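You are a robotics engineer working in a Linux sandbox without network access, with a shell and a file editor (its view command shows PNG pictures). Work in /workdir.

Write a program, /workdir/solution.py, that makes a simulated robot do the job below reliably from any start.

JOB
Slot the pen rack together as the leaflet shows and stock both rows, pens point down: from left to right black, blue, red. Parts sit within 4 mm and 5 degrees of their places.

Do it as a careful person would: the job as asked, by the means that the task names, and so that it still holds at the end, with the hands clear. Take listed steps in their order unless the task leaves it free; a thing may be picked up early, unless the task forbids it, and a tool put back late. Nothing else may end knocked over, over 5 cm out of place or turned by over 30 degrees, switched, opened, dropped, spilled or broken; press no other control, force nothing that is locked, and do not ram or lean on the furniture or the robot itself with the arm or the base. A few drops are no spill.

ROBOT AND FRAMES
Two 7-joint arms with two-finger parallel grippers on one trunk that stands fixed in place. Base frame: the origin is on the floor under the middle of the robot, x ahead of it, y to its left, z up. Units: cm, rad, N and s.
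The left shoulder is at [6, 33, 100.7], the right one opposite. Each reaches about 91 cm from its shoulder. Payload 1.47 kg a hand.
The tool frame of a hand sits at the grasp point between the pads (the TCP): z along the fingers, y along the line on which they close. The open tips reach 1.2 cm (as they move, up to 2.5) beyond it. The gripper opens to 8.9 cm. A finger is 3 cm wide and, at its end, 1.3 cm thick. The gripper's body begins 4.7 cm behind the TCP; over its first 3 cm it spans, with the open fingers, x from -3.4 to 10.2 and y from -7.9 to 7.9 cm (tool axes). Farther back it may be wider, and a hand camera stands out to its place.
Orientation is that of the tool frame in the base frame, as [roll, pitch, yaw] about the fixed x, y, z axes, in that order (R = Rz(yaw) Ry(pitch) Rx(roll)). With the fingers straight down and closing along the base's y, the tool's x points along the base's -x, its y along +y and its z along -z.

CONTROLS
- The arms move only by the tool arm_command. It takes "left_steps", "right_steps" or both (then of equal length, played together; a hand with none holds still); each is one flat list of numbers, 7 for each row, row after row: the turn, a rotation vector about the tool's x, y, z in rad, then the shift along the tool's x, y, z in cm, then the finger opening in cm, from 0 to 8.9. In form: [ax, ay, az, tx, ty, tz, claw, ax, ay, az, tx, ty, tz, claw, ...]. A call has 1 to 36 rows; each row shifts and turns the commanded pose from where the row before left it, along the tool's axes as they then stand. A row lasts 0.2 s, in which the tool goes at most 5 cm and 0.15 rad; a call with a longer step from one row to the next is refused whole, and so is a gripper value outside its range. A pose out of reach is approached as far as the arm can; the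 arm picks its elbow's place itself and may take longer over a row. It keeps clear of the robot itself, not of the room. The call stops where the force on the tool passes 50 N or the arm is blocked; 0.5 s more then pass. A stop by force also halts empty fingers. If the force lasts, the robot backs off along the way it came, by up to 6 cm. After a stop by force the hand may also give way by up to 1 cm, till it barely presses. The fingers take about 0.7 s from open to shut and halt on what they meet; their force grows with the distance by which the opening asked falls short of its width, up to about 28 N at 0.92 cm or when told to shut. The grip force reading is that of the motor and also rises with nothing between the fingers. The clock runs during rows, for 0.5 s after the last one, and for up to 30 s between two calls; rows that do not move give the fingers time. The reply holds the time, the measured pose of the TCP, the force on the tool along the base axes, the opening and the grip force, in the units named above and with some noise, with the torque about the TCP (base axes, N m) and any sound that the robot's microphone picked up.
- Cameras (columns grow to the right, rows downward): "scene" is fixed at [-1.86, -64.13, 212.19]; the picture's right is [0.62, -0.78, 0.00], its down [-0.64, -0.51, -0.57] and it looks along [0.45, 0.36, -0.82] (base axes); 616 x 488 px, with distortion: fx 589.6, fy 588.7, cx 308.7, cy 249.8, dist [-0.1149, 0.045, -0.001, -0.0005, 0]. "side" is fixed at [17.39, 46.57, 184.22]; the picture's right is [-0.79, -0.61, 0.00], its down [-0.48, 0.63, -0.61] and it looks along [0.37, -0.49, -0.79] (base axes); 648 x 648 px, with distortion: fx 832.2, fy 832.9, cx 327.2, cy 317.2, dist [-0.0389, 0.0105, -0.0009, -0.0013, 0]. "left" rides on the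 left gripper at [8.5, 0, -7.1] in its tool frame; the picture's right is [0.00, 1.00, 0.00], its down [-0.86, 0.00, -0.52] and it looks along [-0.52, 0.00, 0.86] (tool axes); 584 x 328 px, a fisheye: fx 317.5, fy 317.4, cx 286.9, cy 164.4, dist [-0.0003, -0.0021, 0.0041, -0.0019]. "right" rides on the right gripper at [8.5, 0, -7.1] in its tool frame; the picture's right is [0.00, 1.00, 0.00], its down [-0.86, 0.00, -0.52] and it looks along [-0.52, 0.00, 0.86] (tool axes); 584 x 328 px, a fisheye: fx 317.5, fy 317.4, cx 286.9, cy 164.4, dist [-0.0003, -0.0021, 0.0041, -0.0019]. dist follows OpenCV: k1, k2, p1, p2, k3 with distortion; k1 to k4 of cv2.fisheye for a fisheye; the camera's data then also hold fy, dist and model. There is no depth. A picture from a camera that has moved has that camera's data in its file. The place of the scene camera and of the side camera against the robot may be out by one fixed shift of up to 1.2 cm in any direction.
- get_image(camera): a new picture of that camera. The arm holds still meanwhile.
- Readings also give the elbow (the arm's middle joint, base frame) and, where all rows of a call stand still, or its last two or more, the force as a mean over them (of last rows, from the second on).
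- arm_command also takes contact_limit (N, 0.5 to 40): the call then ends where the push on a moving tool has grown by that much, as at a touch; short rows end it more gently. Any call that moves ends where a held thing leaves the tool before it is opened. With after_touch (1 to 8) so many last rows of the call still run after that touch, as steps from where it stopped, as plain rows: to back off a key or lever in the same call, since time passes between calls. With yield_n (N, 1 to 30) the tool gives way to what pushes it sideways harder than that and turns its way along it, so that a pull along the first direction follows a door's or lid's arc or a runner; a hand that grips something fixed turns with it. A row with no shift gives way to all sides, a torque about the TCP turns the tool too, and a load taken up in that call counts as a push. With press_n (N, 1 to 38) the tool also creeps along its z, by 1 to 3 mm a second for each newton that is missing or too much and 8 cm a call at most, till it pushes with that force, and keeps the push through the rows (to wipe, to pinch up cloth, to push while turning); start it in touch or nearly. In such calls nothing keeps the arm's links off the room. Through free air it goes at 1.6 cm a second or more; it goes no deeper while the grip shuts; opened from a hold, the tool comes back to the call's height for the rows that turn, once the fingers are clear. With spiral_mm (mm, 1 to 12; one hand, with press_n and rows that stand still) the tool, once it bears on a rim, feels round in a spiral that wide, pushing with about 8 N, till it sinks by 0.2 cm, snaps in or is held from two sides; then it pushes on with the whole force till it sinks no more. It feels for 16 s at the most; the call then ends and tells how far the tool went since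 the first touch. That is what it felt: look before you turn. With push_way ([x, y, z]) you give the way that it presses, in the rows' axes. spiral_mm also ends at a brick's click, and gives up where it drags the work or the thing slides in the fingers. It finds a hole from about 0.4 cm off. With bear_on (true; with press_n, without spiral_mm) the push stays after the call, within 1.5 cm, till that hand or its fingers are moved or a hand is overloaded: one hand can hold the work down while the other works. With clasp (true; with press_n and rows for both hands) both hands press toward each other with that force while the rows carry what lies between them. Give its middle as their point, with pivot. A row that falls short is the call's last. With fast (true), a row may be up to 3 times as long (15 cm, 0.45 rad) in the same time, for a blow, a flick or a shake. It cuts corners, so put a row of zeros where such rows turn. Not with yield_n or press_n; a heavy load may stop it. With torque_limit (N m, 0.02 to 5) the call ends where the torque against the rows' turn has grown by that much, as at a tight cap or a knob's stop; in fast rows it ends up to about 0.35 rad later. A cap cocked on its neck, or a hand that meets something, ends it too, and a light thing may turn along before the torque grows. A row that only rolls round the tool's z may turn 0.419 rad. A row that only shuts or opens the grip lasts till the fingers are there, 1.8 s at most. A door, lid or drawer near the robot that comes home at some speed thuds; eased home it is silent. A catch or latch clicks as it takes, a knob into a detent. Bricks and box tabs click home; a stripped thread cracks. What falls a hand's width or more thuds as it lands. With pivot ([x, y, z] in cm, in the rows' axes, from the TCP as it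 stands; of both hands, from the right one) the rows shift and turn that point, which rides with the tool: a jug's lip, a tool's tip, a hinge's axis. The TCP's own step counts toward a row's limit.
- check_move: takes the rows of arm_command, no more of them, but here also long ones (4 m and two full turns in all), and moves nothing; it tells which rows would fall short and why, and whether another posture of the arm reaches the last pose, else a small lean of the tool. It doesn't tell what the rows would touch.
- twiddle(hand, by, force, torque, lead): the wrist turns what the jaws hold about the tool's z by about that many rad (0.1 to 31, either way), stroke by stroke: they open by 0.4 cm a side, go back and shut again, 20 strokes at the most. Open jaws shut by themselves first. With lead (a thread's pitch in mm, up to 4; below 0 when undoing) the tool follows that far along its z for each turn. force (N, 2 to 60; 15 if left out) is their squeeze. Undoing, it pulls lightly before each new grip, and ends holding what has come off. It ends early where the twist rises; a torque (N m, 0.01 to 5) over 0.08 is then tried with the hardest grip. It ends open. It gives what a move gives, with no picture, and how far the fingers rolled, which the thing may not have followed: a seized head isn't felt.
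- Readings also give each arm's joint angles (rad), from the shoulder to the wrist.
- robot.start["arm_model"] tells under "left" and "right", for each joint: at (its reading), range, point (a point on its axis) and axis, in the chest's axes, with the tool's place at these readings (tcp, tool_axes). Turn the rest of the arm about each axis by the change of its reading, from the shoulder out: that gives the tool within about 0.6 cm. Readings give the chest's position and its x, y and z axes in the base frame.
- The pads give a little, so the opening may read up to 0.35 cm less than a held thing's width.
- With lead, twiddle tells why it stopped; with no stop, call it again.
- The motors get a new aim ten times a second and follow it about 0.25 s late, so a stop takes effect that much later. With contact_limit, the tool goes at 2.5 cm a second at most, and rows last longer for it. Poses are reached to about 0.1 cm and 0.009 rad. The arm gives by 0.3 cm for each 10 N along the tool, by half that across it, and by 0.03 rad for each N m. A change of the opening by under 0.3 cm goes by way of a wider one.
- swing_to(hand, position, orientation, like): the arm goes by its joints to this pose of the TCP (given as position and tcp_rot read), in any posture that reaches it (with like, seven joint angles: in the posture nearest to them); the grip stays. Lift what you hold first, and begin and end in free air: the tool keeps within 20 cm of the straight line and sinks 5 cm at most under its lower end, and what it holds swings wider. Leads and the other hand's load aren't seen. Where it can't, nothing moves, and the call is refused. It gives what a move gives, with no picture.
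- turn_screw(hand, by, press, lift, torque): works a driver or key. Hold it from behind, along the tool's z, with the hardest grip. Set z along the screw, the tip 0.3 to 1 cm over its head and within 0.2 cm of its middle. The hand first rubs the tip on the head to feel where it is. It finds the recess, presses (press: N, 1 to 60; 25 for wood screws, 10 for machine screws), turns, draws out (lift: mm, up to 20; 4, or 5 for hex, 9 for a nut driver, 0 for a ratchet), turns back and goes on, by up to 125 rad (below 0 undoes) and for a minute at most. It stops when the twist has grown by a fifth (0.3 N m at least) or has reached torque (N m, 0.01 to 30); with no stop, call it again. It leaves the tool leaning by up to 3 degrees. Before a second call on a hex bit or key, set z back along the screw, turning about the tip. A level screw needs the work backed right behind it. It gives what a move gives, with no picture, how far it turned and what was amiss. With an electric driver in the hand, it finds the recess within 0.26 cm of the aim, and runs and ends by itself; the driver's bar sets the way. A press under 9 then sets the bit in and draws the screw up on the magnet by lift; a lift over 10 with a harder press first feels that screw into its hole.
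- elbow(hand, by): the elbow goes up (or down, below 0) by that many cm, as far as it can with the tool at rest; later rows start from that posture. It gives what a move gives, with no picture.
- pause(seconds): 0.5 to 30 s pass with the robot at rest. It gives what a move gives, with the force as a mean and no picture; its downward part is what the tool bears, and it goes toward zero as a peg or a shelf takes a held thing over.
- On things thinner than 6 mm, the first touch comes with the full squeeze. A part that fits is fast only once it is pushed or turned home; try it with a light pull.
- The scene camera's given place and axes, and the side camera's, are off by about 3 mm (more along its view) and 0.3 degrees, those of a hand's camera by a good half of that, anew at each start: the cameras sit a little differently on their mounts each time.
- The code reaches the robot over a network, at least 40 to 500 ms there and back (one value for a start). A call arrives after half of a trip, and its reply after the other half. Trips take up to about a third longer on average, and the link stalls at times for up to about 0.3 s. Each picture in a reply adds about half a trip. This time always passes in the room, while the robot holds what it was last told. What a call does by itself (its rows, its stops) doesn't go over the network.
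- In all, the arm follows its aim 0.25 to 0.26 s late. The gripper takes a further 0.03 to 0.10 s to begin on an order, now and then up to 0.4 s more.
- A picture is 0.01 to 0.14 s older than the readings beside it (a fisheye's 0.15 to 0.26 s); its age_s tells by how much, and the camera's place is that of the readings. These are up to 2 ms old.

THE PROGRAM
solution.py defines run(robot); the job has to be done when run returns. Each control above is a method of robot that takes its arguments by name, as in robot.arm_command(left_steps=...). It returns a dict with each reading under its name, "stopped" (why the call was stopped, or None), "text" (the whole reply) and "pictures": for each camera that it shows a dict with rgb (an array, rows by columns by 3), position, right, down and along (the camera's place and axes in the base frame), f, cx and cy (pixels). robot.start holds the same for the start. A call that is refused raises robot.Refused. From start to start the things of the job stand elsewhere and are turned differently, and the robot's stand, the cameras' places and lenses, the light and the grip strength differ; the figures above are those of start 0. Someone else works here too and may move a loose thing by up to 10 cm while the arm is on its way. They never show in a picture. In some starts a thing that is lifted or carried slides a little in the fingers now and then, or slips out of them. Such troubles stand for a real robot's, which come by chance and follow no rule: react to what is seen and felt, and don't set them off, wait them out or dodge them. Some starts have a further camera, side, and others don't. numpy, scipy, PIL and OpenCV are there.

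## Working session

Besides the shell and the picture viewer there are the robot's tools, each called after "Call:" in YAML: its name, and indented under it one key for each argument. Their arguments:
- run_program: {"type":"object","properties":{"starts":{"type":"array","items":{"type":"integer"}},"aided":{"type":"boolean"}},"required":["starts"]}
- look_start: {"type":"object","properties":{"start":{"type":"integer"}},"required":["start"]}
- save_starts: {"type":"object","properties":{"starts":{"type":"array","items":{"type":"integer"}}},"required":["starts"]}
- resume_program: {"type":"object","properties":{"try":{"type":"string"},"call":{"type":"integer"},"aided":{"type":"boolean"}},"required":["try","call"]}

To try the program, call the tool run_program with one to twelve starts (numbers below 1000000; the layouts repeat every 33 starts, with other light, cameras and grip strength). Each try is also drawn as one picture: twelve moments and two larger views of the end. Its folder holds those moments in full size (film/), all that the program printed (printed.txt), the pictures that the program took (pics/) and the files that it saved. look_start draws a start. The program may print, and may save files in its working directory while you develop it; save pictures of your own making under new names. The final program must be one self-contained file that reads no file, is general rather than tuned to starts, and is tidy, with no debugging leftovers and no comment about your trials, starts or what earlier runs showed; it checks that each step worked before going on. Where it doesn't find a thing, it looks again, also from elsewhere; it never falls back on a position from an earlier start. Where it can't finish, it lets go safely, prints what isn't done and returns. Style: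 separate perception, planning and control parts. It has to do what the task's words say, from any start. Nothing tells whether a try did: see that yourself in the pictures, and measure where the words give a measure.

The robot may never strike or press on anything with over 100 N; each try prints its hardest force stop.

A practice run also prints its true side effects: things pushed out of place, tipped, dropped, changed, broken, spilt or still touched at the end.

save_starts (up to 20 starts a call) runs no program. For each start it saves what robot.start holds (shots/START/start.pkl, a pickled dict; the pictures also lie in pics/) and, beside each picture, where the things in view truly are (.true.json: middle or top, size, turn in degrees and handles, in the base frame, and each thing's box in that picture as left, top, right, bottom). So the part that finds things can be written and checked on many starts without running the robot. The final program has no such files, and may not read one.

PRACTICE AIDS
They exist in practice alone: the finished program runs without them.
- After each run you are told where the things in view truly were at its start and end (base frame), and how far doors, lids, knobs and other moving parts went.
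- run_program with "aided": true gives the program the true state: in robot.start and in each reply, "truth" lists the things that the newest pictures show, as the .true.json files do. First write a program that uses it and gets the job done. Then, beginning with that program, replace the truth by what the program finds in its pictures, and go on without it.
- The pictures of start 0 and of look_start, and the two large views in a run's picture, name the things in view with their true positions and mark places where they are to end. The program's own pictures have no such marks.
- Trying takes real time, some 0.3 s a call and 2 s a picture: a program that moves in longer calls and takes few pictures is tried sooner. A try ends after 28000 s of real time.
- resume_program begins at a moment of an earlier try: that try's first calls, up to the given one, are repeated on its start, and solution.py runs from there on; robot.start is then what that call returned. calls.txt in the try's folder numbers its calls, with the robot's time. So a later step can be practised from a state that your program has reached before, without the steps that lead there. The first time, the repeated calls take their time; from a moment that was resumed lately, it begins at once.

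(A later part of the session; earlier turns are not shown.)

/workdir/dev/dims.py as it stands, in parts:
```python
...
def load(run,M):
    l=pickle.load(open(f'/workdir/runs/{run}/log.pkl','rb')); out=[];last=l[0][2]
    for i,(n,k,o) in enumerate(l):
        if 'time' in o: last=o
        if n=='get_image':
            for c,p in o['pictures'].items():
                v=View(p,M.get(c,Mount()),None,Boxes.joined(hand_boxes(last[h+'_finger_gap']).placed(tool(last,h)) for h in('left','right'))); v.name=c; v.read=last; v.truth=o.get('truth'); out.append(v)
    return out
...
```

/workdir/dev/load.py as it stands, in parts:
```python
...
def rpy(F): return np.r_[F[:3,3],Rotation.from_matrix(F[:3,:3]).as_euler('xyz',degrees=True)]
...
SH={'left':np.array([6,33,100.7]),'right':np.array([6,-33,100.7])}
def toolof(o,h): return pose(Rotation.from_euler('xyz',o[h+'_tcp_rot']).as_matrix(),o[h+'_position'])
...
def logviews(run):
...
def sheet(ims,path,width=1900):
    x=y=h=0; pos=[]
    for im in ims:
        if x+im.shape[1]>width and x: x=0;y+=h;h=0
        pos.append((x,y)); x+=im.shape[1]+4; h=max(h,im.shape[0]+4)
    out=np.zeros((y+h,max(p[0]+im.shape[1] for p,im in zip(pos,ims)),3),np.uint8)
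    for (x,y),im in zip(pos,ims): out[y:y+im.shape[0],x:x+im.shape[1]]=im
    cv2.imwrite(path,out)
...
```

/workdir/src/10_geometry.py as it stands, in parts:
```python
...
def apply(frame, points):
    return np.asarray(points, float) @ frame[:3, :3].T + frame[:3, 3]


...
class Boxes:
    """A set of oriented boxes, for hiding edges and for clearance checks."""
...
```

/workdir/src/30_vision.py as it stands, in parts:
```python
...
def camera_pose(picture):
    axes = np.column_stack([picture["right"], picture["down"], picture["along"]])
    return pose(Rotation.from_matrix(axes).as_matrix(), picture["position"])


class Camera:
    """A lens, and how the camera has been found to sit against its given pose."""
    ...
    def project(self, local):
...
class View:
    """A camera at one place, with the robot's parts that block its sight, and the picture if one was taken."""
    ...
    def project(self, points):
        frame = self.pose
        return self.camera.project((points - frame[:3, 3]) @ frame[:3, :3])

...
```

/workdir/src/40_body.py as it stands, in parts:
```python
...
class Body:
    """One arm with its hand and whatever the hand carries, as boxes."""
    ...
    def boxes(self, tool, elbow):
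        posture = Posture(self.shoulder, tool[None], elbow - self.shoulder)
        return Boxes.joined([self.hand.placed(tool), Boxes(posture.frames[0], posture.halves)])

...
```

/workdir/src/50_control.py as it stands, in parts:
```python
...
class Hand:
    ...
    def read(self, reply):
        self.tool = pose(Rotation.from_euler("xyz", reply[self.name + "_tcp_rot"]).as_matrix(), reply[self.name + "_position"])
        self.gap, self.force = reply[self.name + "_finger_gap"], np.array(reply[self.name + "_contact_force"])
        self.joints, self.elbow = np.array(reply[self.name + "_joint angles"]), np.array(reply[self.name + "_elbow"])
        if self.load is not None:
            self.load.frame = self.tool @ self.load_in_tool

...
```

```bash
cd /workdir && cat > dev/q2.py <<'E'
exec(open('/workdir/dev/load.py').read())
l=pickle.load(open('/workdir/runs/017_start4/log.pkl','rb')); o=l[72][2]; T=toolof(o,'left'); print(rpy(T),o['left_elbow'],o['left_joint angles'],o['text'][-420:])
b=Body(SH['left'],5.8).boxes(T,np.array(o['left_elbow'])); print(b.frames[-3:,:3,3])
ims=[]
for n in (4,13,6,22):
    st=pickle.load(open(f'shots/{n}/start.pkl','rb')); p=st['pictures']['scene']; v=View(Camera(p),camera_pose(p),Boxes(),p['rgb']); im=np.ascontiguousarray(np.array(p['rgb'])[...,::-1]); im=cv2.resize(im,None,fx=1.5,fy=1.5)
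    if n==4:
        for F,h in zip(b.frames[-3:],b.halves[-3:]):
            c=apply(F,np.array(list(itertools.product((-1,1),repeat=3)))*h); cv2.polylines(im,[cv2.convexHull((v.project(c)*1.5).astype(np.int32))],True,(0,0,255))
    for x in range(40,121,10):
        for y in range(-60,81,10): cv2.circle(im,tuple((v.project(np.array([x,y,74.]))*1.5).astype(int)),2,(0,255,255) if y else (255,0,255),-1)
    ims.append(im)
sheet(ims,'v/a.png')
E
python3 dev/q2.py
```

```text
[  81.71   47.34   81.18 -179.98  -42.28  -15.18] [28.74, 49.2, 110.67] [-0.744, 1.082, 0.688, 1.412, -0.41, 0.204, -0.438] 0.019, 1.408, 0.003]
right_elbow: [7.41, -32.67, 130.14]
left joints allow a turn about the tool's z of: [2.967, -4.363]
the left forearm leant on something, up to 21 N
chest position: [-0.01, -0.02, 100.69]
chest axes: [[1.0, 0.0, 0.0], [0.0, 1.0, 0.0002], [0.0, -0.0002, 1.0]]
stops so far: 1
stopped in row 32 (left hand): the arm was blocked (forearm on something outside); the commanded pose is now the measured one
[[ 63.07  49.55  97.68]
 [ 47.6   50.65 104.84]
 [ 21.16  43.89 107.45]]
```

View /workdir/v/a.png

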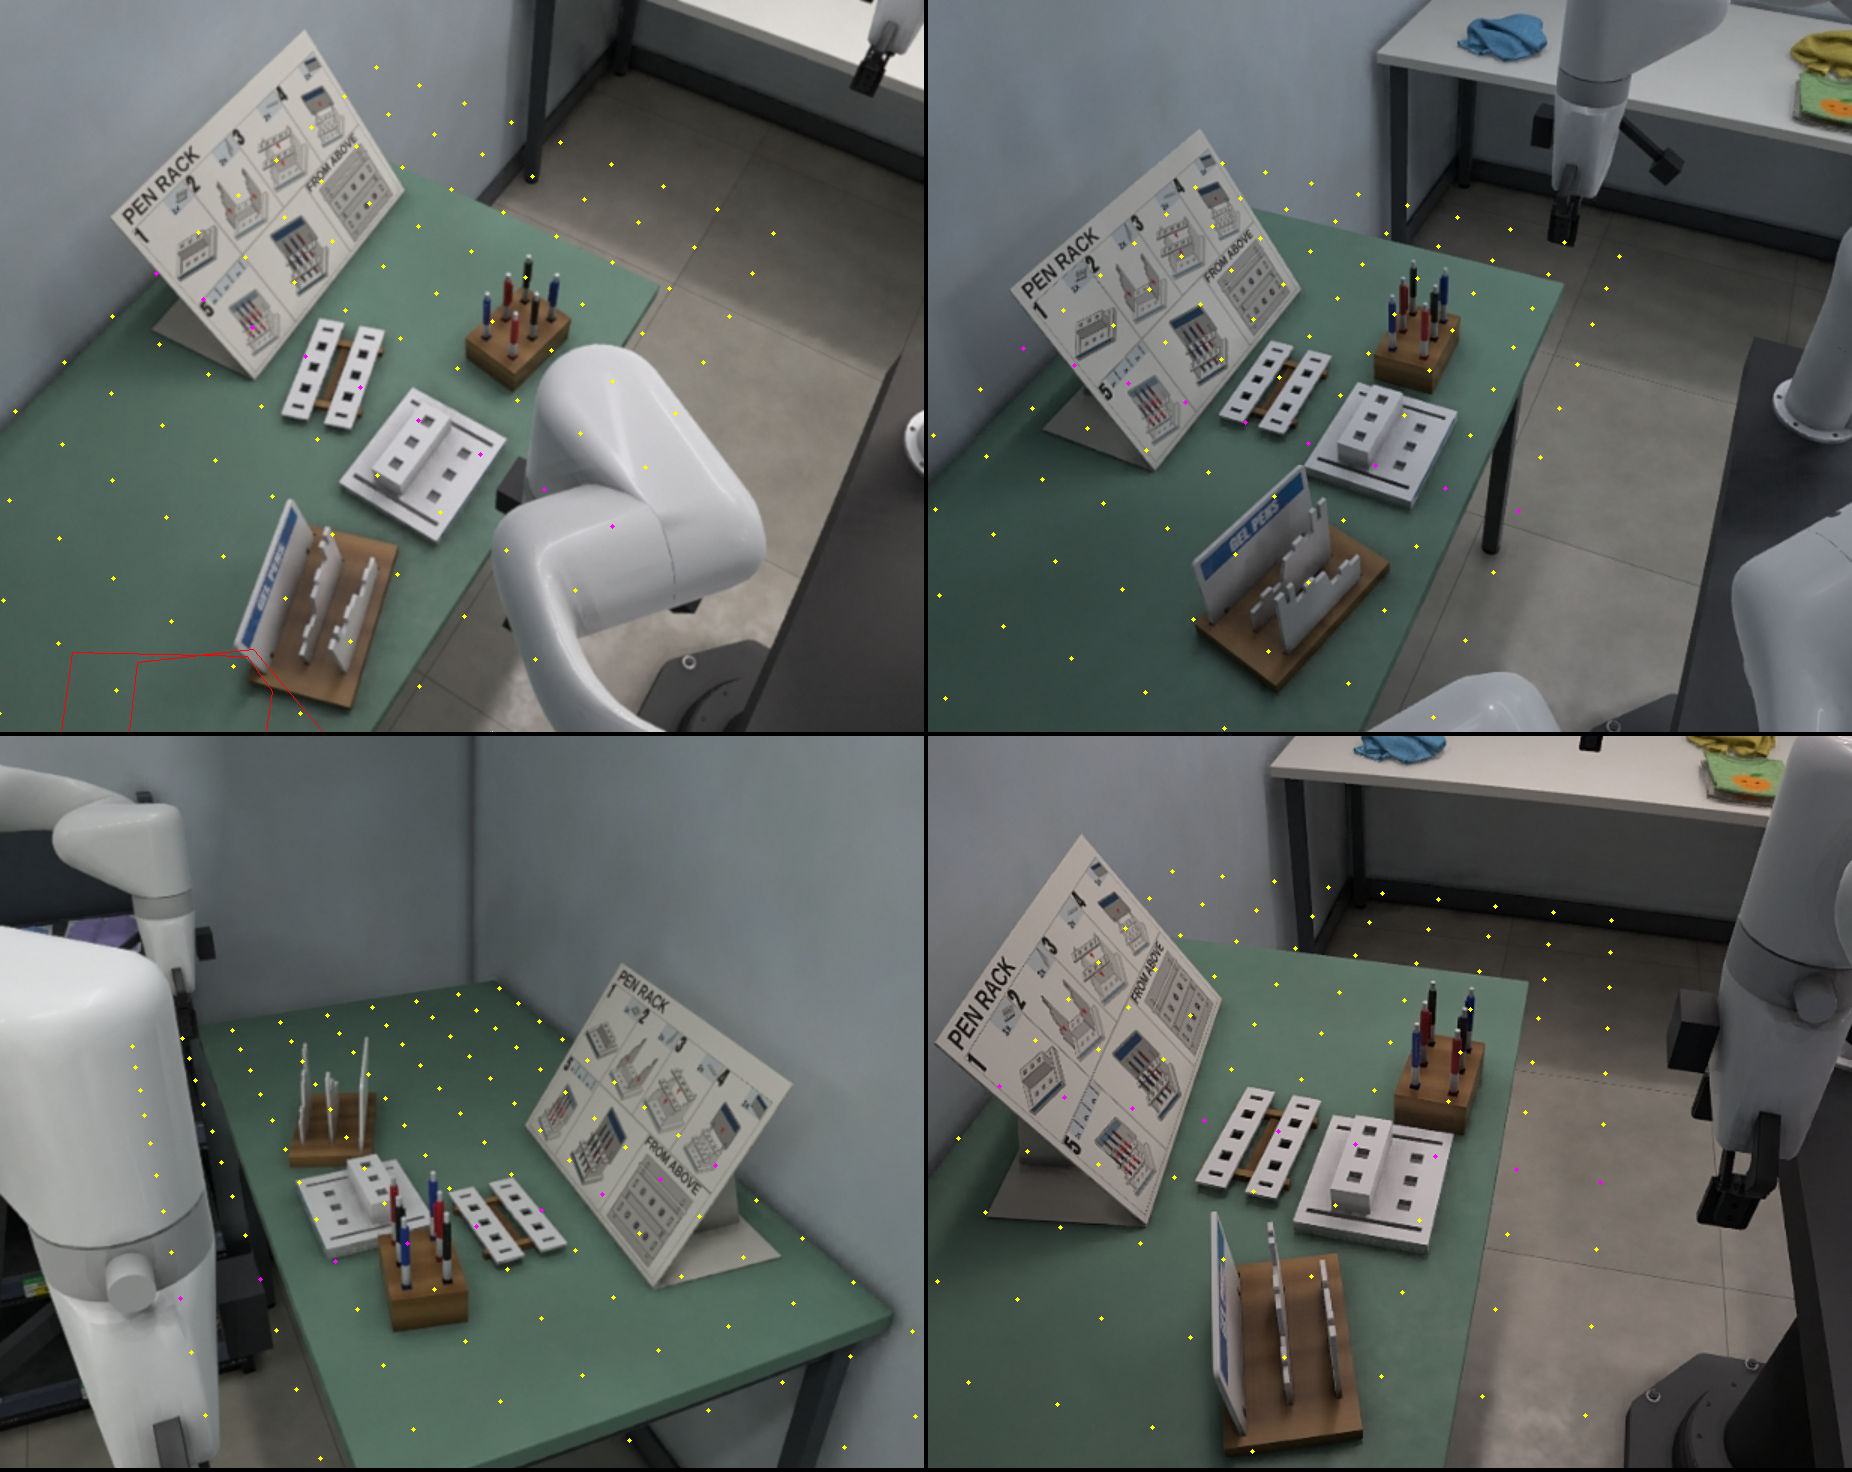

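```bash
cd /workdir && cat > dev/q2.py <<'E'
exec(open('/workdir/dev/load.py').read())
B=pickle.load(open('/workdir/v/bases.pkl','rb'))
own=('panel','plate','pen','leaflet')
for n in range(33):
    P=[]
    for f in glob.glob(f'/workdir/shots/{n}/pics/*.true.json'):
        for t in json.load(open(f))['things']:
            if not any(o in t['name'] for o in own) and t['centre'][1]>0: P.append(t['centre'])
    P=np.array(P); st=pickle.load(open(f'shots/{n}/start.pkl','rb'))
    print(n,B[n][0][:2,3].round(0),st['left_position'],(P[:,0].max(),P[:,1].min(),P[:,2].max()) if len(P) else '')
V,c,l=logviews('017_start4')
ims=[np.array(l[0][2]['pictures']['left']['rgb'])[...,::-1]]+[np.clip(v.image[...,::-1],0,255).astype(np.uint8) for v in V if v.name=='left'][:8]
sheet(ims,'v/a.png',1800)
E
python3 dev/q2.py | sed 's/np.float64//g'
```

```text
0 [66. -6.] [38.38, 56.56, 108.7] ((38.0), (60.0), (98.1))
1 [64. 28.] [43.29, 26.43, 108.07] 
2 [62.  2.] [47.44, 23.99, 100.82] 
3 [61.  0.] [45.43, 66.31, 100.46] ((33.0), (65.0), (98.1))
4 [66.  6.] [41.18, 21.12, 106.68] 
5 [65. 12.] [28.75, 65.95, 104.61] ((38.0), (80.0), (98.1))
6 [66. 10.] [46.96, 25.89, 99.18] 
7 [66. -3.] [34.72, 60.89, 99.52] ((37.9), (65.0), (98.1))
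8 [61.  2.] [34.95, 60.71, 107.95] ((33.0), (70.0), (98.1))
9 [62. 12.] [47.43, 34.41, 105.45] 
10 [65.  3.] [32.74, 62.8, 106.87] ((38.0), (70.0), (98.1))
11 [66. -8.] [45.65, 66.06, 107.95] ((38.0), (60.0), (98.1))
12 [62.  7.] [40.82, 21.8, 109.8] 
13 [60. -4.] [35.13, 60.48, 100.5] ((33.0), (65.0), (98.1))
14 [61.  2.] [42.33, 18.76, 104.46] 
15 [60.  2.] [34.72, 60.92, 108.14] ((33.0), (70.0), (98.1))
16 [61. -8.] [37.52, 57.7, 108.56] ((33.0), (60.0), (98.1))
17 [60. 12.] [38.87, 25.11, 109.27] 
18 [59.  2.] [32.9, 62.66, 106.35] ((33.0), (70.0), (98.1))
19 [60. -2.] [44.98, 66.84, 100.98] ((33.0), (65.0), (98.1))
20 [60.  7.] [41.33, 20.82, 106.48] 
21 [67. -2.] [56.94, 23.76, 99.38] 
22 [66.  6.] [37.13, 27.64, 108.03] 
23 [62. -3.] [37.46, 57.78, 109.44] ((33.0), (65.0), (98.1))
24 [66. -2.] [34.98, 60.66, 109.39] ((38.0), (65.0), (98.1))
25 [62.  2.] [41.52, 20.45, 108.04] 
26 [61. -8.] [37.5, 57.71, 108.75] ((33.0), (60.0), (98.1))
27 [61. -8.] [37.32, 57.96, 106.92] ((33.0), (60.0), (98.1))
28 [60. 12.] [37.98, 26.45, 109.79] 
29 [66. -3.] [44.15, 67.79, 99.02] ((37.8), (65.0), (98.1))
30 [61.  2.] [34.05, 61.6, 108.83] ((33.0), (70.0), (98.1))
31 [60.  2.] [56.24, 32.74, 100.34] ((33.0), (70.0), (98.1))
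32 [62. -8.] [37.35, 57.93, 107.41] ((33.0), (60.0), (98.1))
```

View /workdir/v/a.png

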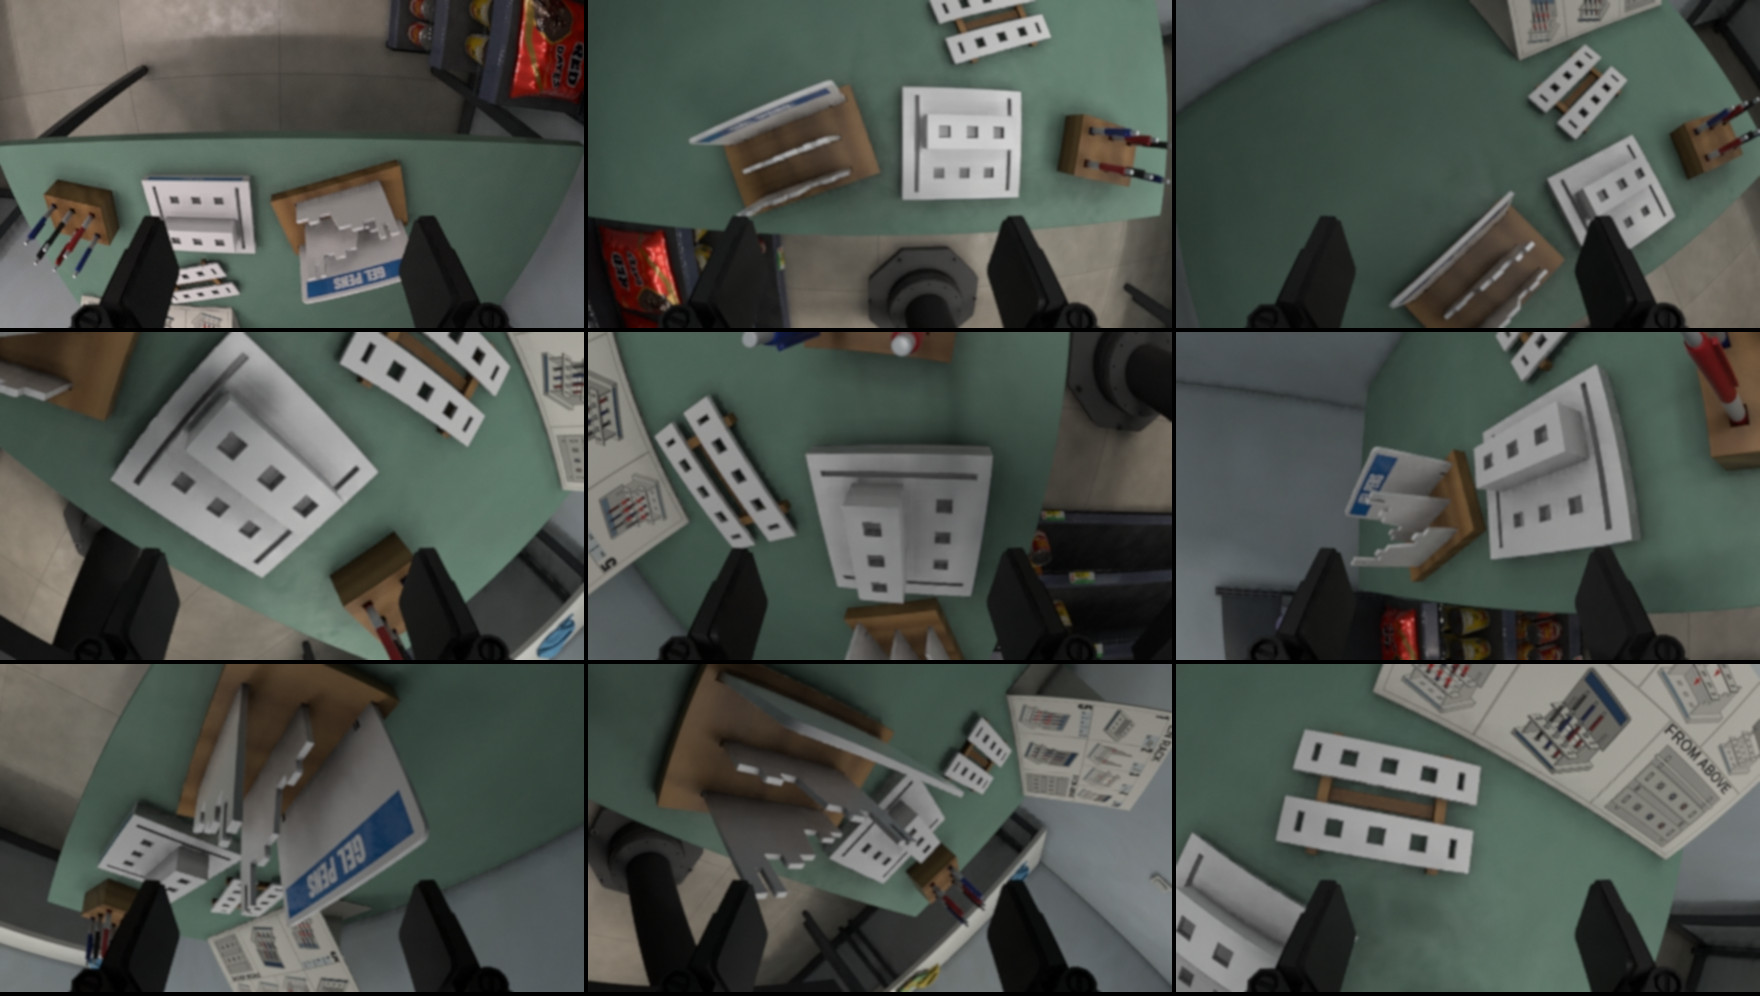

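```bash
cd /workdir && wc -l src/*.py dev/*.py && cat src/00_head.py src/10_geometry.py src/20_shapes.py
```

```text
    24 src/00_head.py
   185 src/10_geometry.py
   219 src/20_shapes.py
   204 src/30_vision.py
   132 src/35_find.py
   154 src/38_scene.py
    84 src/40_body.py
   178 src/45_plan.py
   128 src/50_control.py
   258 src/60_job.py
     9 dev/build.py
    40 dev/cam.py
     9 dev/collect.py
    92 dev/dims.py
    28 dev/dims2.py
    51 dev/dry.py
    46 dev/e1.py
    53 dev/e2.py
    21 dev/e3.py
    21 dev/f1.py
    28 dev/f2.py
    15 dev/g1.py
    10 dev/g2.py
     4 dev/g3.py
    20 dev/g4.py
    12 dev/g5.py
   181 dev/geometry0.py
    54 dev/harness.py
    43 dev/kin.py
     6 dev/lib0.py
    58 dev/load.py
    13 dev/mont.py
    36 dev/p1.py
    21 dev/p2.py
    19 dev/q1.py
    13 dev/q2.py
    23 dev/replay.py
    52 dev/shapes0.py
    23 dev/study.py
    34 dev/study2.py
    24 dev/study3.py
    33 dev/study4.py
    14 dev/summ.py
    13 dev/t1.py
     9 dev/t2.py
    12 dev/t3.py
    16 dev/t4.py
    51 dev/tail.py
    10 dev/track.py
    73 dev/vision0.py
    87 dev/x1.py
    12 dev/x2.py
    16 dev/x3.py
    15 dev/x4.py
    24 dev/x5.py
    14 dev/x6.py
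  3024 total
"""Assemble the slot-together pen rack and stock it with pens.

Lengths are in cm, forces in N and angles in degrees unless a name says otherwise.
Poses are 4 x 4 matrices in the robot's base frame.
"""

import contextlib
import itertools
import math

import cv2
import numpy as np
from scipy.sparse.csgraph import dijkstra
from scipy.spatial.transform import Rotation


class Trouble(Exception):
    """A step did not work; the message says what was seen or felt."""


class Blocked(Trouble):
    """An arm has no way to where it should go; nothing has moved."""


# ======================================================================
# Geometry
# ======================================================================

X, Y, Z = np.eye(3)


def unit(v):
    v = np.asarray(v, float)
    return v / np.maximum(np.linalg.norm(v, axis=-1, keepdims=True), 1e-12)


def turn(vector):
    """Rotation matrix of a rotation vector."""
    angle = math.sqrt(vector[0] ** 2 + vector[1] ** 2 + vector[2] ** 2)
    if angle < 1e-12:
        return np.eye(3)
    x, y, z = vector[0] / angle, vector[1] / angle, vector[2] / angle
    k = np.array([[0, -z, y], [z, 0, -x], [-y, x, 0]])
    return np.eye(3) + math.sin(angle) * k + (1 - math.cos(angle)) * k @ k


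def turn_vector(rotation):
    """Rotation vector of a rotation matrix."""
    skew = np.array([rotation[2, 1] - rotation[1, 2], rotation[0, 2] - rotation[2, 0],
                     rotation[1, 0] - rotation[0, 1]]) / 2
    sine, cosine = math.sqrt(skew @ skew), (np.trace(rotation) - 1) / 2
    if cosine < -0.99:
        return Rotation.from_matrix(rotation).as_rotvec()
    return skew if sine < 1e-9 else skew * math.atan2(sine, cosine) / sine


def pose(rotation=None, position=(0, 0, 0)):
    result = np.eye(4)
    if rotation is not None:
        result[:3, :3] = rotation
    result[:3, 3] = position
    return result


def shift(x=0.0, y=0.0, z=0.0):
    return pose(None, (x, y, z))


def spin(axis, degrees):
    return pose(turn(np.asarray(axis, float) * math.radians(degrees)))


def inverse(frame):
    return pose(frame[:3, :3].T, -frame[:3, :3].T @ frame[:3, 3])


def moved(frame, offset):
    """The frame shifted along the base axes."""
    return pose(frame[:3, :3], frame[:3, 3] + offset)


def apply(frame, points):
    return np.asarray(points, float) @ frame[:3, :3].T + frame[:3, 3]


def as_frame(twist):
    """Small motion [shift, rotation vector] as a frame."""
    return pose(turn(twist[3:]), twist[:3])


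def as_twist(frame):
    return np.concatenate([frame[:3, 3], turn_vector(frame[:3, :3])])


def line(a, b, step, degrees):
    """Poses along the straight way from a to b, both included, at most a step and an angle apart."""
    twist = as_twist(inverse(a) @ b)
    count = max(1, math.ceil(max(np.linalg.norm(twist[:3]) / step, math.degrees(np.linalg.norm(twist[3:])) / degrees)))
    shares = np.linspace(0, 1, count + 1)[:, None]
    rotations = Rotation.from_rotvec(shares * twist[3:]).as_matrix()
    return a @ frames_from(rotations[..., 0], rotations[..., 2], shares * twist[:3])


def gap_between(a, b):
    """Distance in cm and angle in degrees between two poses."""
    twist = as_twist(inverse(a) @ b)
    return np.array([np.linalg.norm(twist[:3]), math.degrees(np.linalg.norm(twist[3:]))])


def heading(vector):
    return math.degrees(math.atan2(vector[1], vector[0]))


def slant(vector):
    """Angle in degrees between a direction and straight up."""
    return math.degrees(math.acos(np.clip(unit(vector)[2], -1, 1)))


def wrap(degrees):
    return (degrees + 180) % 360 - 180


def hand_pose(position, azimuth, tilt=0.0, roll=0.0):
    """Tool pose with the fingers down and the camera side toward the azimuth.

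    Tilt swings the fingers toward the camera side, roll swings them along the closing line.
    """
    return shift(*position) @ spin(Z, azimuth) @ spin(X, 180) @ spin(Y, tilt) @ spin(X, roll)


class Boxes:
    """A set of oriented boxes, for hiding edges and for clearance checks."""

    def __init__(self, frames=(), halves=()):
        self.frames = np.reshape(np.array(frames, float), (-1, 4, 4))
        self.halves = np.reshape(np.array(halves, float), (-1, 3))

    @classmethod
    def spanning(cls, *spans):
        """Axis-aligned boxes, each given as (x0, x1, y0, y1, z0, z1)."""
        spans = np.reshape(np.array(spans, float), (-1, 3, 2))
        return cls([shift(*middle) for middle in spans.mean(2)], abs(spans[..., 1] - spans[..., 0]) / 2)

    @classmethod
    def joined(cls, sets):
        sets = [cls()] + list(sets)
        return cls(np.concatenate([s.frames for s in sets]), np.concatenate([s.halves for s in sets]))

    def placed(self, frame):
        return Boxes(frame @ self.frames, self.halves)

    def local(self, points):
        """Points in each box's axes: boxes by points by 3."""
        return (points[None] - self.frames[:, None, :3, 3]) @ self.frames[:, :3, :3]

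    def hides(self, points, eye, slack=0.04):
        """Which points have a box between them and the eye."""
        if not len(self.frames) or not len(points):
            return np.zeros(len(points), bool)
        start, end = self.local(points), self.local(eye[None])
        halves = self.halves[:, None] - slack
        outside = (abs(end) > halves).any(2)
        way = end - start
        way[abs(way) < 1e-9] = 1e-9
        low, high = (-halves - start) / way, (halves - start) / way
        enter, leave = np.minimum(low, high).max(2), np.maximum(low, high).min(2)
        return ((enter < leave) & (leave > 0) & (enter < 1) & outside).any(0)

    def grown(self, margin):
        return Boxes(self.frames, self.halves + margin)

    def gaps(self, frames, halves, cap=4.0):
        """For boxes given as frames (..., 4, 4) and halves (..., 3): the room to this set, up to cap."""
        shape = frames.shape[:-2]
        frames, halves = frames.reshape(-1, 4, 4), np.broadcast_to(halves, shape + (3,)).reshape(-1, 3)
        result = np.full(len(frames), cap)
        if len(self.frames) and len(frames):
            excess = np.maximum(abs(self.local(frames[:, :3, 3])) - self.halves[:, None], 0)
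            mine, theirs = np.nonzero(np.linalg.norm(excess, axis=2) < np.linalg.norm(halves, axis=1) + cap)
            np.minimum.at(result, theirs, separation(self.frames[mine], self.halves[mine], frames[theirs], halves[theirs]))
        return result.reshape(shape)


def separation(frames_a, a, frames_b, b):
    """Widest gap between paired boxes with halves a and b along a separating axis; below 0 they overlap."""
    back = frames_a[:, :3, :3].transpose(0, 2, 1)
    r = back @ frames_b[:, :3, :3]
    t = back @ (frames_b[:, :3, 3:] - frames_a[:, :3, 3:])
    size, a, b = abs(r), a[:, :, None], b[:, None, :]
    faces_a = abs(t) - a - (size * b).sum(2, keepdims=True)
    faces_b = abs((r * t).sum(1, keepdims=True)) - b - (size * a).sum(1, keepdims=True)
    i, j = [1, 2, 0], [2, 0, 1]
    edges = (abs(t[:, j] * r[:, i] - t[:, i] * r[:, j]) - a[:, i] * size[:, j] - a[:, j] * size[:, i]
             - b[:, :, i] * size[:, :, j] - b[:, :, j] * size[:, :, i] - 1e-4) / np.sqrt(1.0001 - r * r)
    return np.maximum(np.maximum(faces_a.max((1, 2)), faces_b.max((1, 2))), edges.max((1, 2)))


def frames_from(x_axes, z_axes, positions):
    """A stack of poses from stacks of axes and positions."""
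    frames = np.zeros((len(positions), 4, 4))
    frames[:, :3] = np.stack([x_axes, np.cross(z_axes, x_axes), z_axes, positions], -1)
    frames[:, 3, 3] = 1
    return frames


def dot(a, b):
    return (a * b).sum(-1, keepdims=True)


# ======================================================================
# The things: their shapes, and where they belong in the rack
# ======================================================================

class Shape:
    """A rigid thing in its own axes: boxes that fill it and samples along its edges.

    Each sample has the direction of its edge, the normals of the broad and of the narrow face
    that meet there, and the way across the narrow face to the edge on its other side.
    """

    def __init__(self, colour, *spans, spacing=0.45):
        self.colour, self.boxes, self.spacing = colour, Boxes.spanning(*spans), spacing
        self.points, self.along, self.broad, self.narrow, self.across = (np.zeros((0, 3)) for _ in range(5))

    def add_edge(self, a, b, broad, narrow, depth):
        a, b = np.array(a, float), np.array(b, float)
        length = np.linalg.norm(b - a)
        if length < 0.3:
            return
        end = min(0.25, length / 2)
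        count = int((length - 2 * end) / self.spacing) + 1
        spots = np.linspace(end, length - end, count) if count > 1 else np.array([length / 2])
        direction = (b - a) / length
        self.points = np.vstack([self.points, a + spots[:, None] * direction])
        for name, value in (("along", direction), ("broad", broad), ("narrow", narrow),
                            ("across", -depth * np.asarray(broad))):
            setattr(self, name, np.vstack([getattr(self, name), np.tile(value, (count, 1))]))

    def add_rim(self, corners, normal, depth, hole=False):
        """A closed outline on a broad face; its walls reach depth behind that face."""
        corners = np.array(corners, float)
        following = np.roll(corners, -1, 0)
        sense = np.sign(np.cross(corners, following).sum(0) @ normal) * (-1 if hole else 1)
        for a, b in zip(corners, following):
            self.add_edge(a, b, normal, sense * np.cross(unit(b - a), normal), depth)

    def add_block(self, x0, x1, y0, y1, z0, z1):
        """Top rim and upright edges of a block."""
        corners = [(x0, y0, z1), (x1, y0, z1), (x1, y1, z1), (x0, y1, z1)]
        self.add_rim(corners, Z, z1 - z0)
        for x, y, _ in corners:
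            self.add_edge((x, y, z0), (x, y, z1), X * np.sign(2 * x - x0 - x1), Y * np.sign(2 * y - y0 - y1), x1 - x0)

    def add_sheet(self, corners, normal, holes=()):
        """Both rims of a flat part and of its holes, and its sharp corners; these are given in its middle plane."""
        corners = np.array(corners, float)
        for side in (normal, -normal):
            self.add_rim(corners + side * SHEET / 2, side, SHEET)
            for hole in holes:
                self.add_rim(np.array(hole) + side * SHEET / 2, side, SHEET, hole=True)
        legs = np.roll(corners, -1, 0) - corners
        axis = normal * np.sign(np.cross(corners, legs).sum(0) @ normal)
        for corner, before, after in zip(corners, np.roll(legs, 1, 0), legs):
            if np.cross(unit(before), unit(after)) @ axis > 0.9:
                self.add_edge(corner - normal * SHEET / 2, corner + normal * SHEET / 2, np.cross(unit(before), axis),
                              np.cross(unit(after), axis), np.linalg.norm(after))

    def edges(self, eye):
        """Edge samples turned to the eye: points, directions, ways inward, whether they are contours,
        and the way across the narrow face where that face shows."""
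        ray = eye - self.points
        broad, narrow = dot(self.broad, ray)[:, 0] > 0, dot(self.narrow, ray)[:, 0] > 0
        shown = broad | narrow
        return [values[shown] for values in (self.points, self.along, -self.broad - self.narrow, broad != narrow,
                                             self.across * narrow[:, None])]


class RoundShape:
    """A turned thing along its z axis, given as (height, radius) pairs, with heights where its colour changes."""

    colour = "any"

    def __init__(self, profile, bands, *spans):
        heights, radii = np.array(profile, float).T
        self.boxes = Boxes.spanning(*spans)
        self.heights = np.arange(heights[0] + 0.3, heights[-1] - 0.2, 0.3)
        self.radii = np.interp(self.heights, heights, radii)
        self.arcs = np.array([(*band, angle) for band in bands for angle in (-0.35, 0, 0.35)]
                             + [(*profile[-1], angle) for angle in np.linspace(1.7, 2 * math.pi - 1.7, 7)])

    def edges(self, eye):
        near = unit([eye[0], eye[1], 0])
        side = np.cross(Z, near)
        flanks = [self.heights[:, None] * Z + sign * self.radii[:, None] * side for sign in (1, -1)]
        height, radius, angle = self.arcs.T[..., None]
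        points = np.vstack(flanks + [height * Z + radius * (np.cos(angle) * near + np.sin(angle) * side)])
        along = np.vstack([np.tile(Z, (2 * len(self.heights), 1)), np.cos(angle) * side - np.sin(angle) * near])
        return points, along, points * [-1, -1, 0], np.ones(len(points), bool), np.zeros_like(points)


def centred(x, y, length, width, z):
    return [(x + sx * length / 2, y + sy * width / 2, z) for sx, sy in ((-1, -1), (1, -1), (1, 1), (-1, 1))]


SHEET = 0.5                                  # thickness of all flat parts
SLAB_TOP, STEP_TOP, GROOVE_FLOOR = 2.0, 5.4, 0.6
GROOVE_Y, GROOVE_LENGTH = 6.61, 13.02
SIDE_LENGTH, SIDE_HEIGHT = 12.9, 12.4
ROW_X = (-3.95, 1.65)                        # front row, back row
SHOULDER_Z = (5.38, 8.8)                     # where the plates rest on a side panel
TAB_LENGTH, TAB_HEIGHT = 1.6, 1.0
COLUMN_Y = (3.6, 0.0, -3.6)                  # left to right, seen from the front
HOLE, POCKET_DEPTH = 1.46, 1.0
FORK_X, FORK_FLOOR, NOTCH_DEPTH = 5.04, 10.24, 2.0
PLATE_WIDTH, PLATE_LENGTH = 3.8, 16.6
HEADER_LENGTH, HEADER_HEIGHT = 17.6, 12.5
PEN_LENGTH = 14.2
COLOURS = ("black", "blue", "red")


def base_shape():
    slab, step = (-7.55, 7.55, -8.5, 8.5, 0, SLAB_TOP), (-0.54, 3.83, -5.8, 5.8, SLAB_TOP, STEP_TOP)
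    shape = Shape("white", slab, step)
    shape.add_block(*slab)
    shape.add_block(*step)
    for y in (GROOVE_Y, -GROOVE_Y):
        shape.add_rim(centred(0, y, GROOVE_LENGTH, 0.62, SLAB_TOP), Z, SLAB_TOP - GROOVE_FLOOR, hole=True)
    for (x, z), y in itertools.product(zip(ROW_X, (SLAB_TOP, STEP_TOP)), COLUMN_Y):
        shape.add_rim(centred(x, y, HOLE, HOLE, z), Z, POCKET_DEPTH, hole=True)
    return shape


def side_shape():
    """Origin in the middle of the bottom edge, x toward the fork."""
    end, half, (low, high), top = SIDE_LENGTH / 2, SHEET / 2, SHOULDER_Z, SIDE_HEIGHT
    riser, near, far = 3.93, FORK_X - 0.3, FORK_X + 0.3
    tabs = [(x - TAB_LENGTH / 2, x + TAB_LENGTH / 2, z, z + TAB_HEIGHT) for x, z in zip(ROW_X, SHOULDER_Z)]
    pieces = [(-end, end, 0, low), (-0.85, end, low, high), (riser, end, high, FORK_FLOOR),
              (riser, near, FORK_FLOOR, top), (far, end, FORK_FLOOR, top)] + tabs
    shape = Shape("white", *[(x0, x1, -half, half, z0, z1) for x0, x1, z0, z1 in pieces], spacing=0.35)

    def over(x0, x1, z0, z1):
        return [(x0, z0), (x0, z1 - 0.2), (x0 + 0.2, z1), (x1 - 0.2, z1), (x1, z1 - 0.2), (x1, z0)]

    fork = [(near - 0.13, top), (near, top - 0.13), (near, FORK_FLOOR), (far, FORK_FLOOR), (far, top - 0.13), (far + 0.13, top)]
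    outline = ([(-end, 0), (-end, low)] + over(*tabs[0]) + [(-1.66, low), (-0.83, high)] + over(*tabs[1])
               + [(riser, high), (riser, top)] + fork + [(end, top), (end, 0)])
    shape.add_sheet([(x, 0, z) for x, z in outline], Y)
    return shape


def plate_shape():
    """Origin in the very middle, y along its length."""
    x, y, z = PLATE_WIDTH / 2, PLATE_LENGTH / 2, SHEET / 2
    shape = Shape("white", (-x, x, -y, y, -z, z), spacing=0.35)
    holes = [centred(0, at, HOLE, HOLE, 0) for at in COLUMN_Y] + [centred(0, at, 1.72, 0.62, 0) for at in (GROOVE_Y, -GROOVE_Y)]
    shape.add_sheet(centred(0, 0, PLATE_WIDTH, PLATE_LENGTH, 0), Z, holes)
    return shape


def header_shape():
    """Origin in the middle of the bottom edge, x toward its back."""
    end, top, half = HEADER_LENGTH / 2, HEADER_HEIGHT, SHEET / 2
    shape = Shape("white", (-half, half, -end, end, 0, top))
    inner, outer = GROOVE_Y - 0.32, GROOVE_Y + 0.32
    left = [(inner, 0), (inner, NOTCH_DEPTH), (outer, NOTCH_DEPTH), (outer, 0), (end, 0),
            (end, top - 0.7), (end - 0.25, top - 0.25), (end - 0.7, top)]
    shape.add_sheet([(0, y, z) for y, z in left + [(-y, z) for y, z in reversed(left)]], X)
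    return shape


def block_shape(depth, width, height):
    span = (-depth / 2, depth / 2, -width / 2, width / 2, 0, height)
    shape = Shape("wood", span)
    shape.add_block(*span)
    return shape


BASE, SIDE, PLATE, HEADER = base_shape(), side_shape(), plate_shape(), header_shape()
HOLDER, PEN_BLOCK = block_shape(12.5, 20.0, 2.0), block_shape(9.0, 12.5, 5.0)
PEN = RoundShape([(0, 0.1), (1.5, 0.48), (12.9, 0.5), (13.1, 0.3), (PEN_LENGTH, 0.3)],
                 [(4.4, 0.5), (7.5, 0.5), (13.0, 0.4)], (-0.55, 0.55, -0.55, 0.55, 0, PEN_LENGTH))
LEAFLET = Shape("white")                     # origin in the middle of its front foot, x toward its back
LEAFLET.boxes = Boxes([spin(Y, 25) @ shift(1, 0, 15)], [(1.5, 21.5, 15.5)])
SPINS = {SIDE: [0], HEADER: [0], PLATE: [0, 180], PEN: range(0, 360, 15)}      # turns about z that leave a part the same


class Seat:
    """A part's place in the axes of the base, whose x runs from its front to its back.

    Ends are the points of the part that must find their openings, and guides the seats of the parts that have
    these openings (None for the base). Over its place, the part reaches them at the height entry,
    and is clear of the rack at the height clear.
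    """

    def __init__(self, name, shape, frame, ends, guides, entry, clear=None, colour=None):
        self.name, self.shape, self.frame, self.ends, self.guides = name, shape, frame, np.array(ends, float), guides
        self.entry, self.clear, self.colour = entry, clear or entry, colour


def rack_seats():
    """All seats, in the order of the leaflet."""
    corners, slots = np.outer((1, -1), SIDE_LENGTH / 2 * X), np.outer((1, -1), GROOVE_Y * Y)
    sides = [Seat(f"{name} side panel", SIDE, shift(0, y, GROOVE_FLOOR), corners, [None, None], SLAB_TOP - GROOVE_FLOOR)
             for name, y in (("left", GROOVE_Y), ("right", -GROOVE_Y))]
    plates = [Seat(f"{name} hole plate", PLATE, shift(x, 0, GROOVE_FLOOR + z + SHEET / 2), slots - SHEET / 2 * Z, sides, TAB_HEIGHT)
              for name, x, z in zip(("front", "back"), ROW_X, SHOULDER_Z)]
    header = Seat("header", HEADER, shift(FORK_X, 0, GROOVE_FLOOR + FORK_FLOOR - NOTCH_DEPTH), slots, sides,
                  NOTCH_DEPTH, NOTCH_DEPTH + SIDE_HEIGHT - FORK_FLOOR)
    pens = [Seat(f"{colour} pen of the {name} row", PEN, shift(x, y, floor), [(0, 0, 0)], [plate],
                 plate.frame[2, 3] + SHEET / 2 - floor, colour=colour)
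            for name, x, floor, plate in (("back", ROW_X[1], STEP_TOP - POCKET_DEPTH, plates[1]),
                                          ("front", ROW_X[0], SLAB_TOP - POCKET_DEPTH, plates[0]))
            for colour, y in zip(COLOURS, COLUMN_Y)]
    return sides + plates + [header] + pens


SEATS = rack_seats()

# Places in the axes of the panel holder and of the pen block.
HOLDER_SLOTS = [shift(x, 0, 0.6) for x in (-4.5, 0.0, 4.5)]
BLOCK_HOLES = [shift(x, y, 0.6) for x in (-2.4, 2.4) for y in (4.2, 0.0, -4.2)]
HOLDER_ROOM = Boxes.spanning(*[(x - 0.4, x + 0.4 + lean, -end, end, 2, 13)
                               for x, end, lean in ((-4.5, 6.6, 0), (0, 6.6, 0), (4.5, 8.9, 0.7))])
BLOCK_ROOM = Boxes.joined(PEN.boxes.placed(hole) for hole in BLOCK_HOLES)
REST_HEIGHT = 1.2
```

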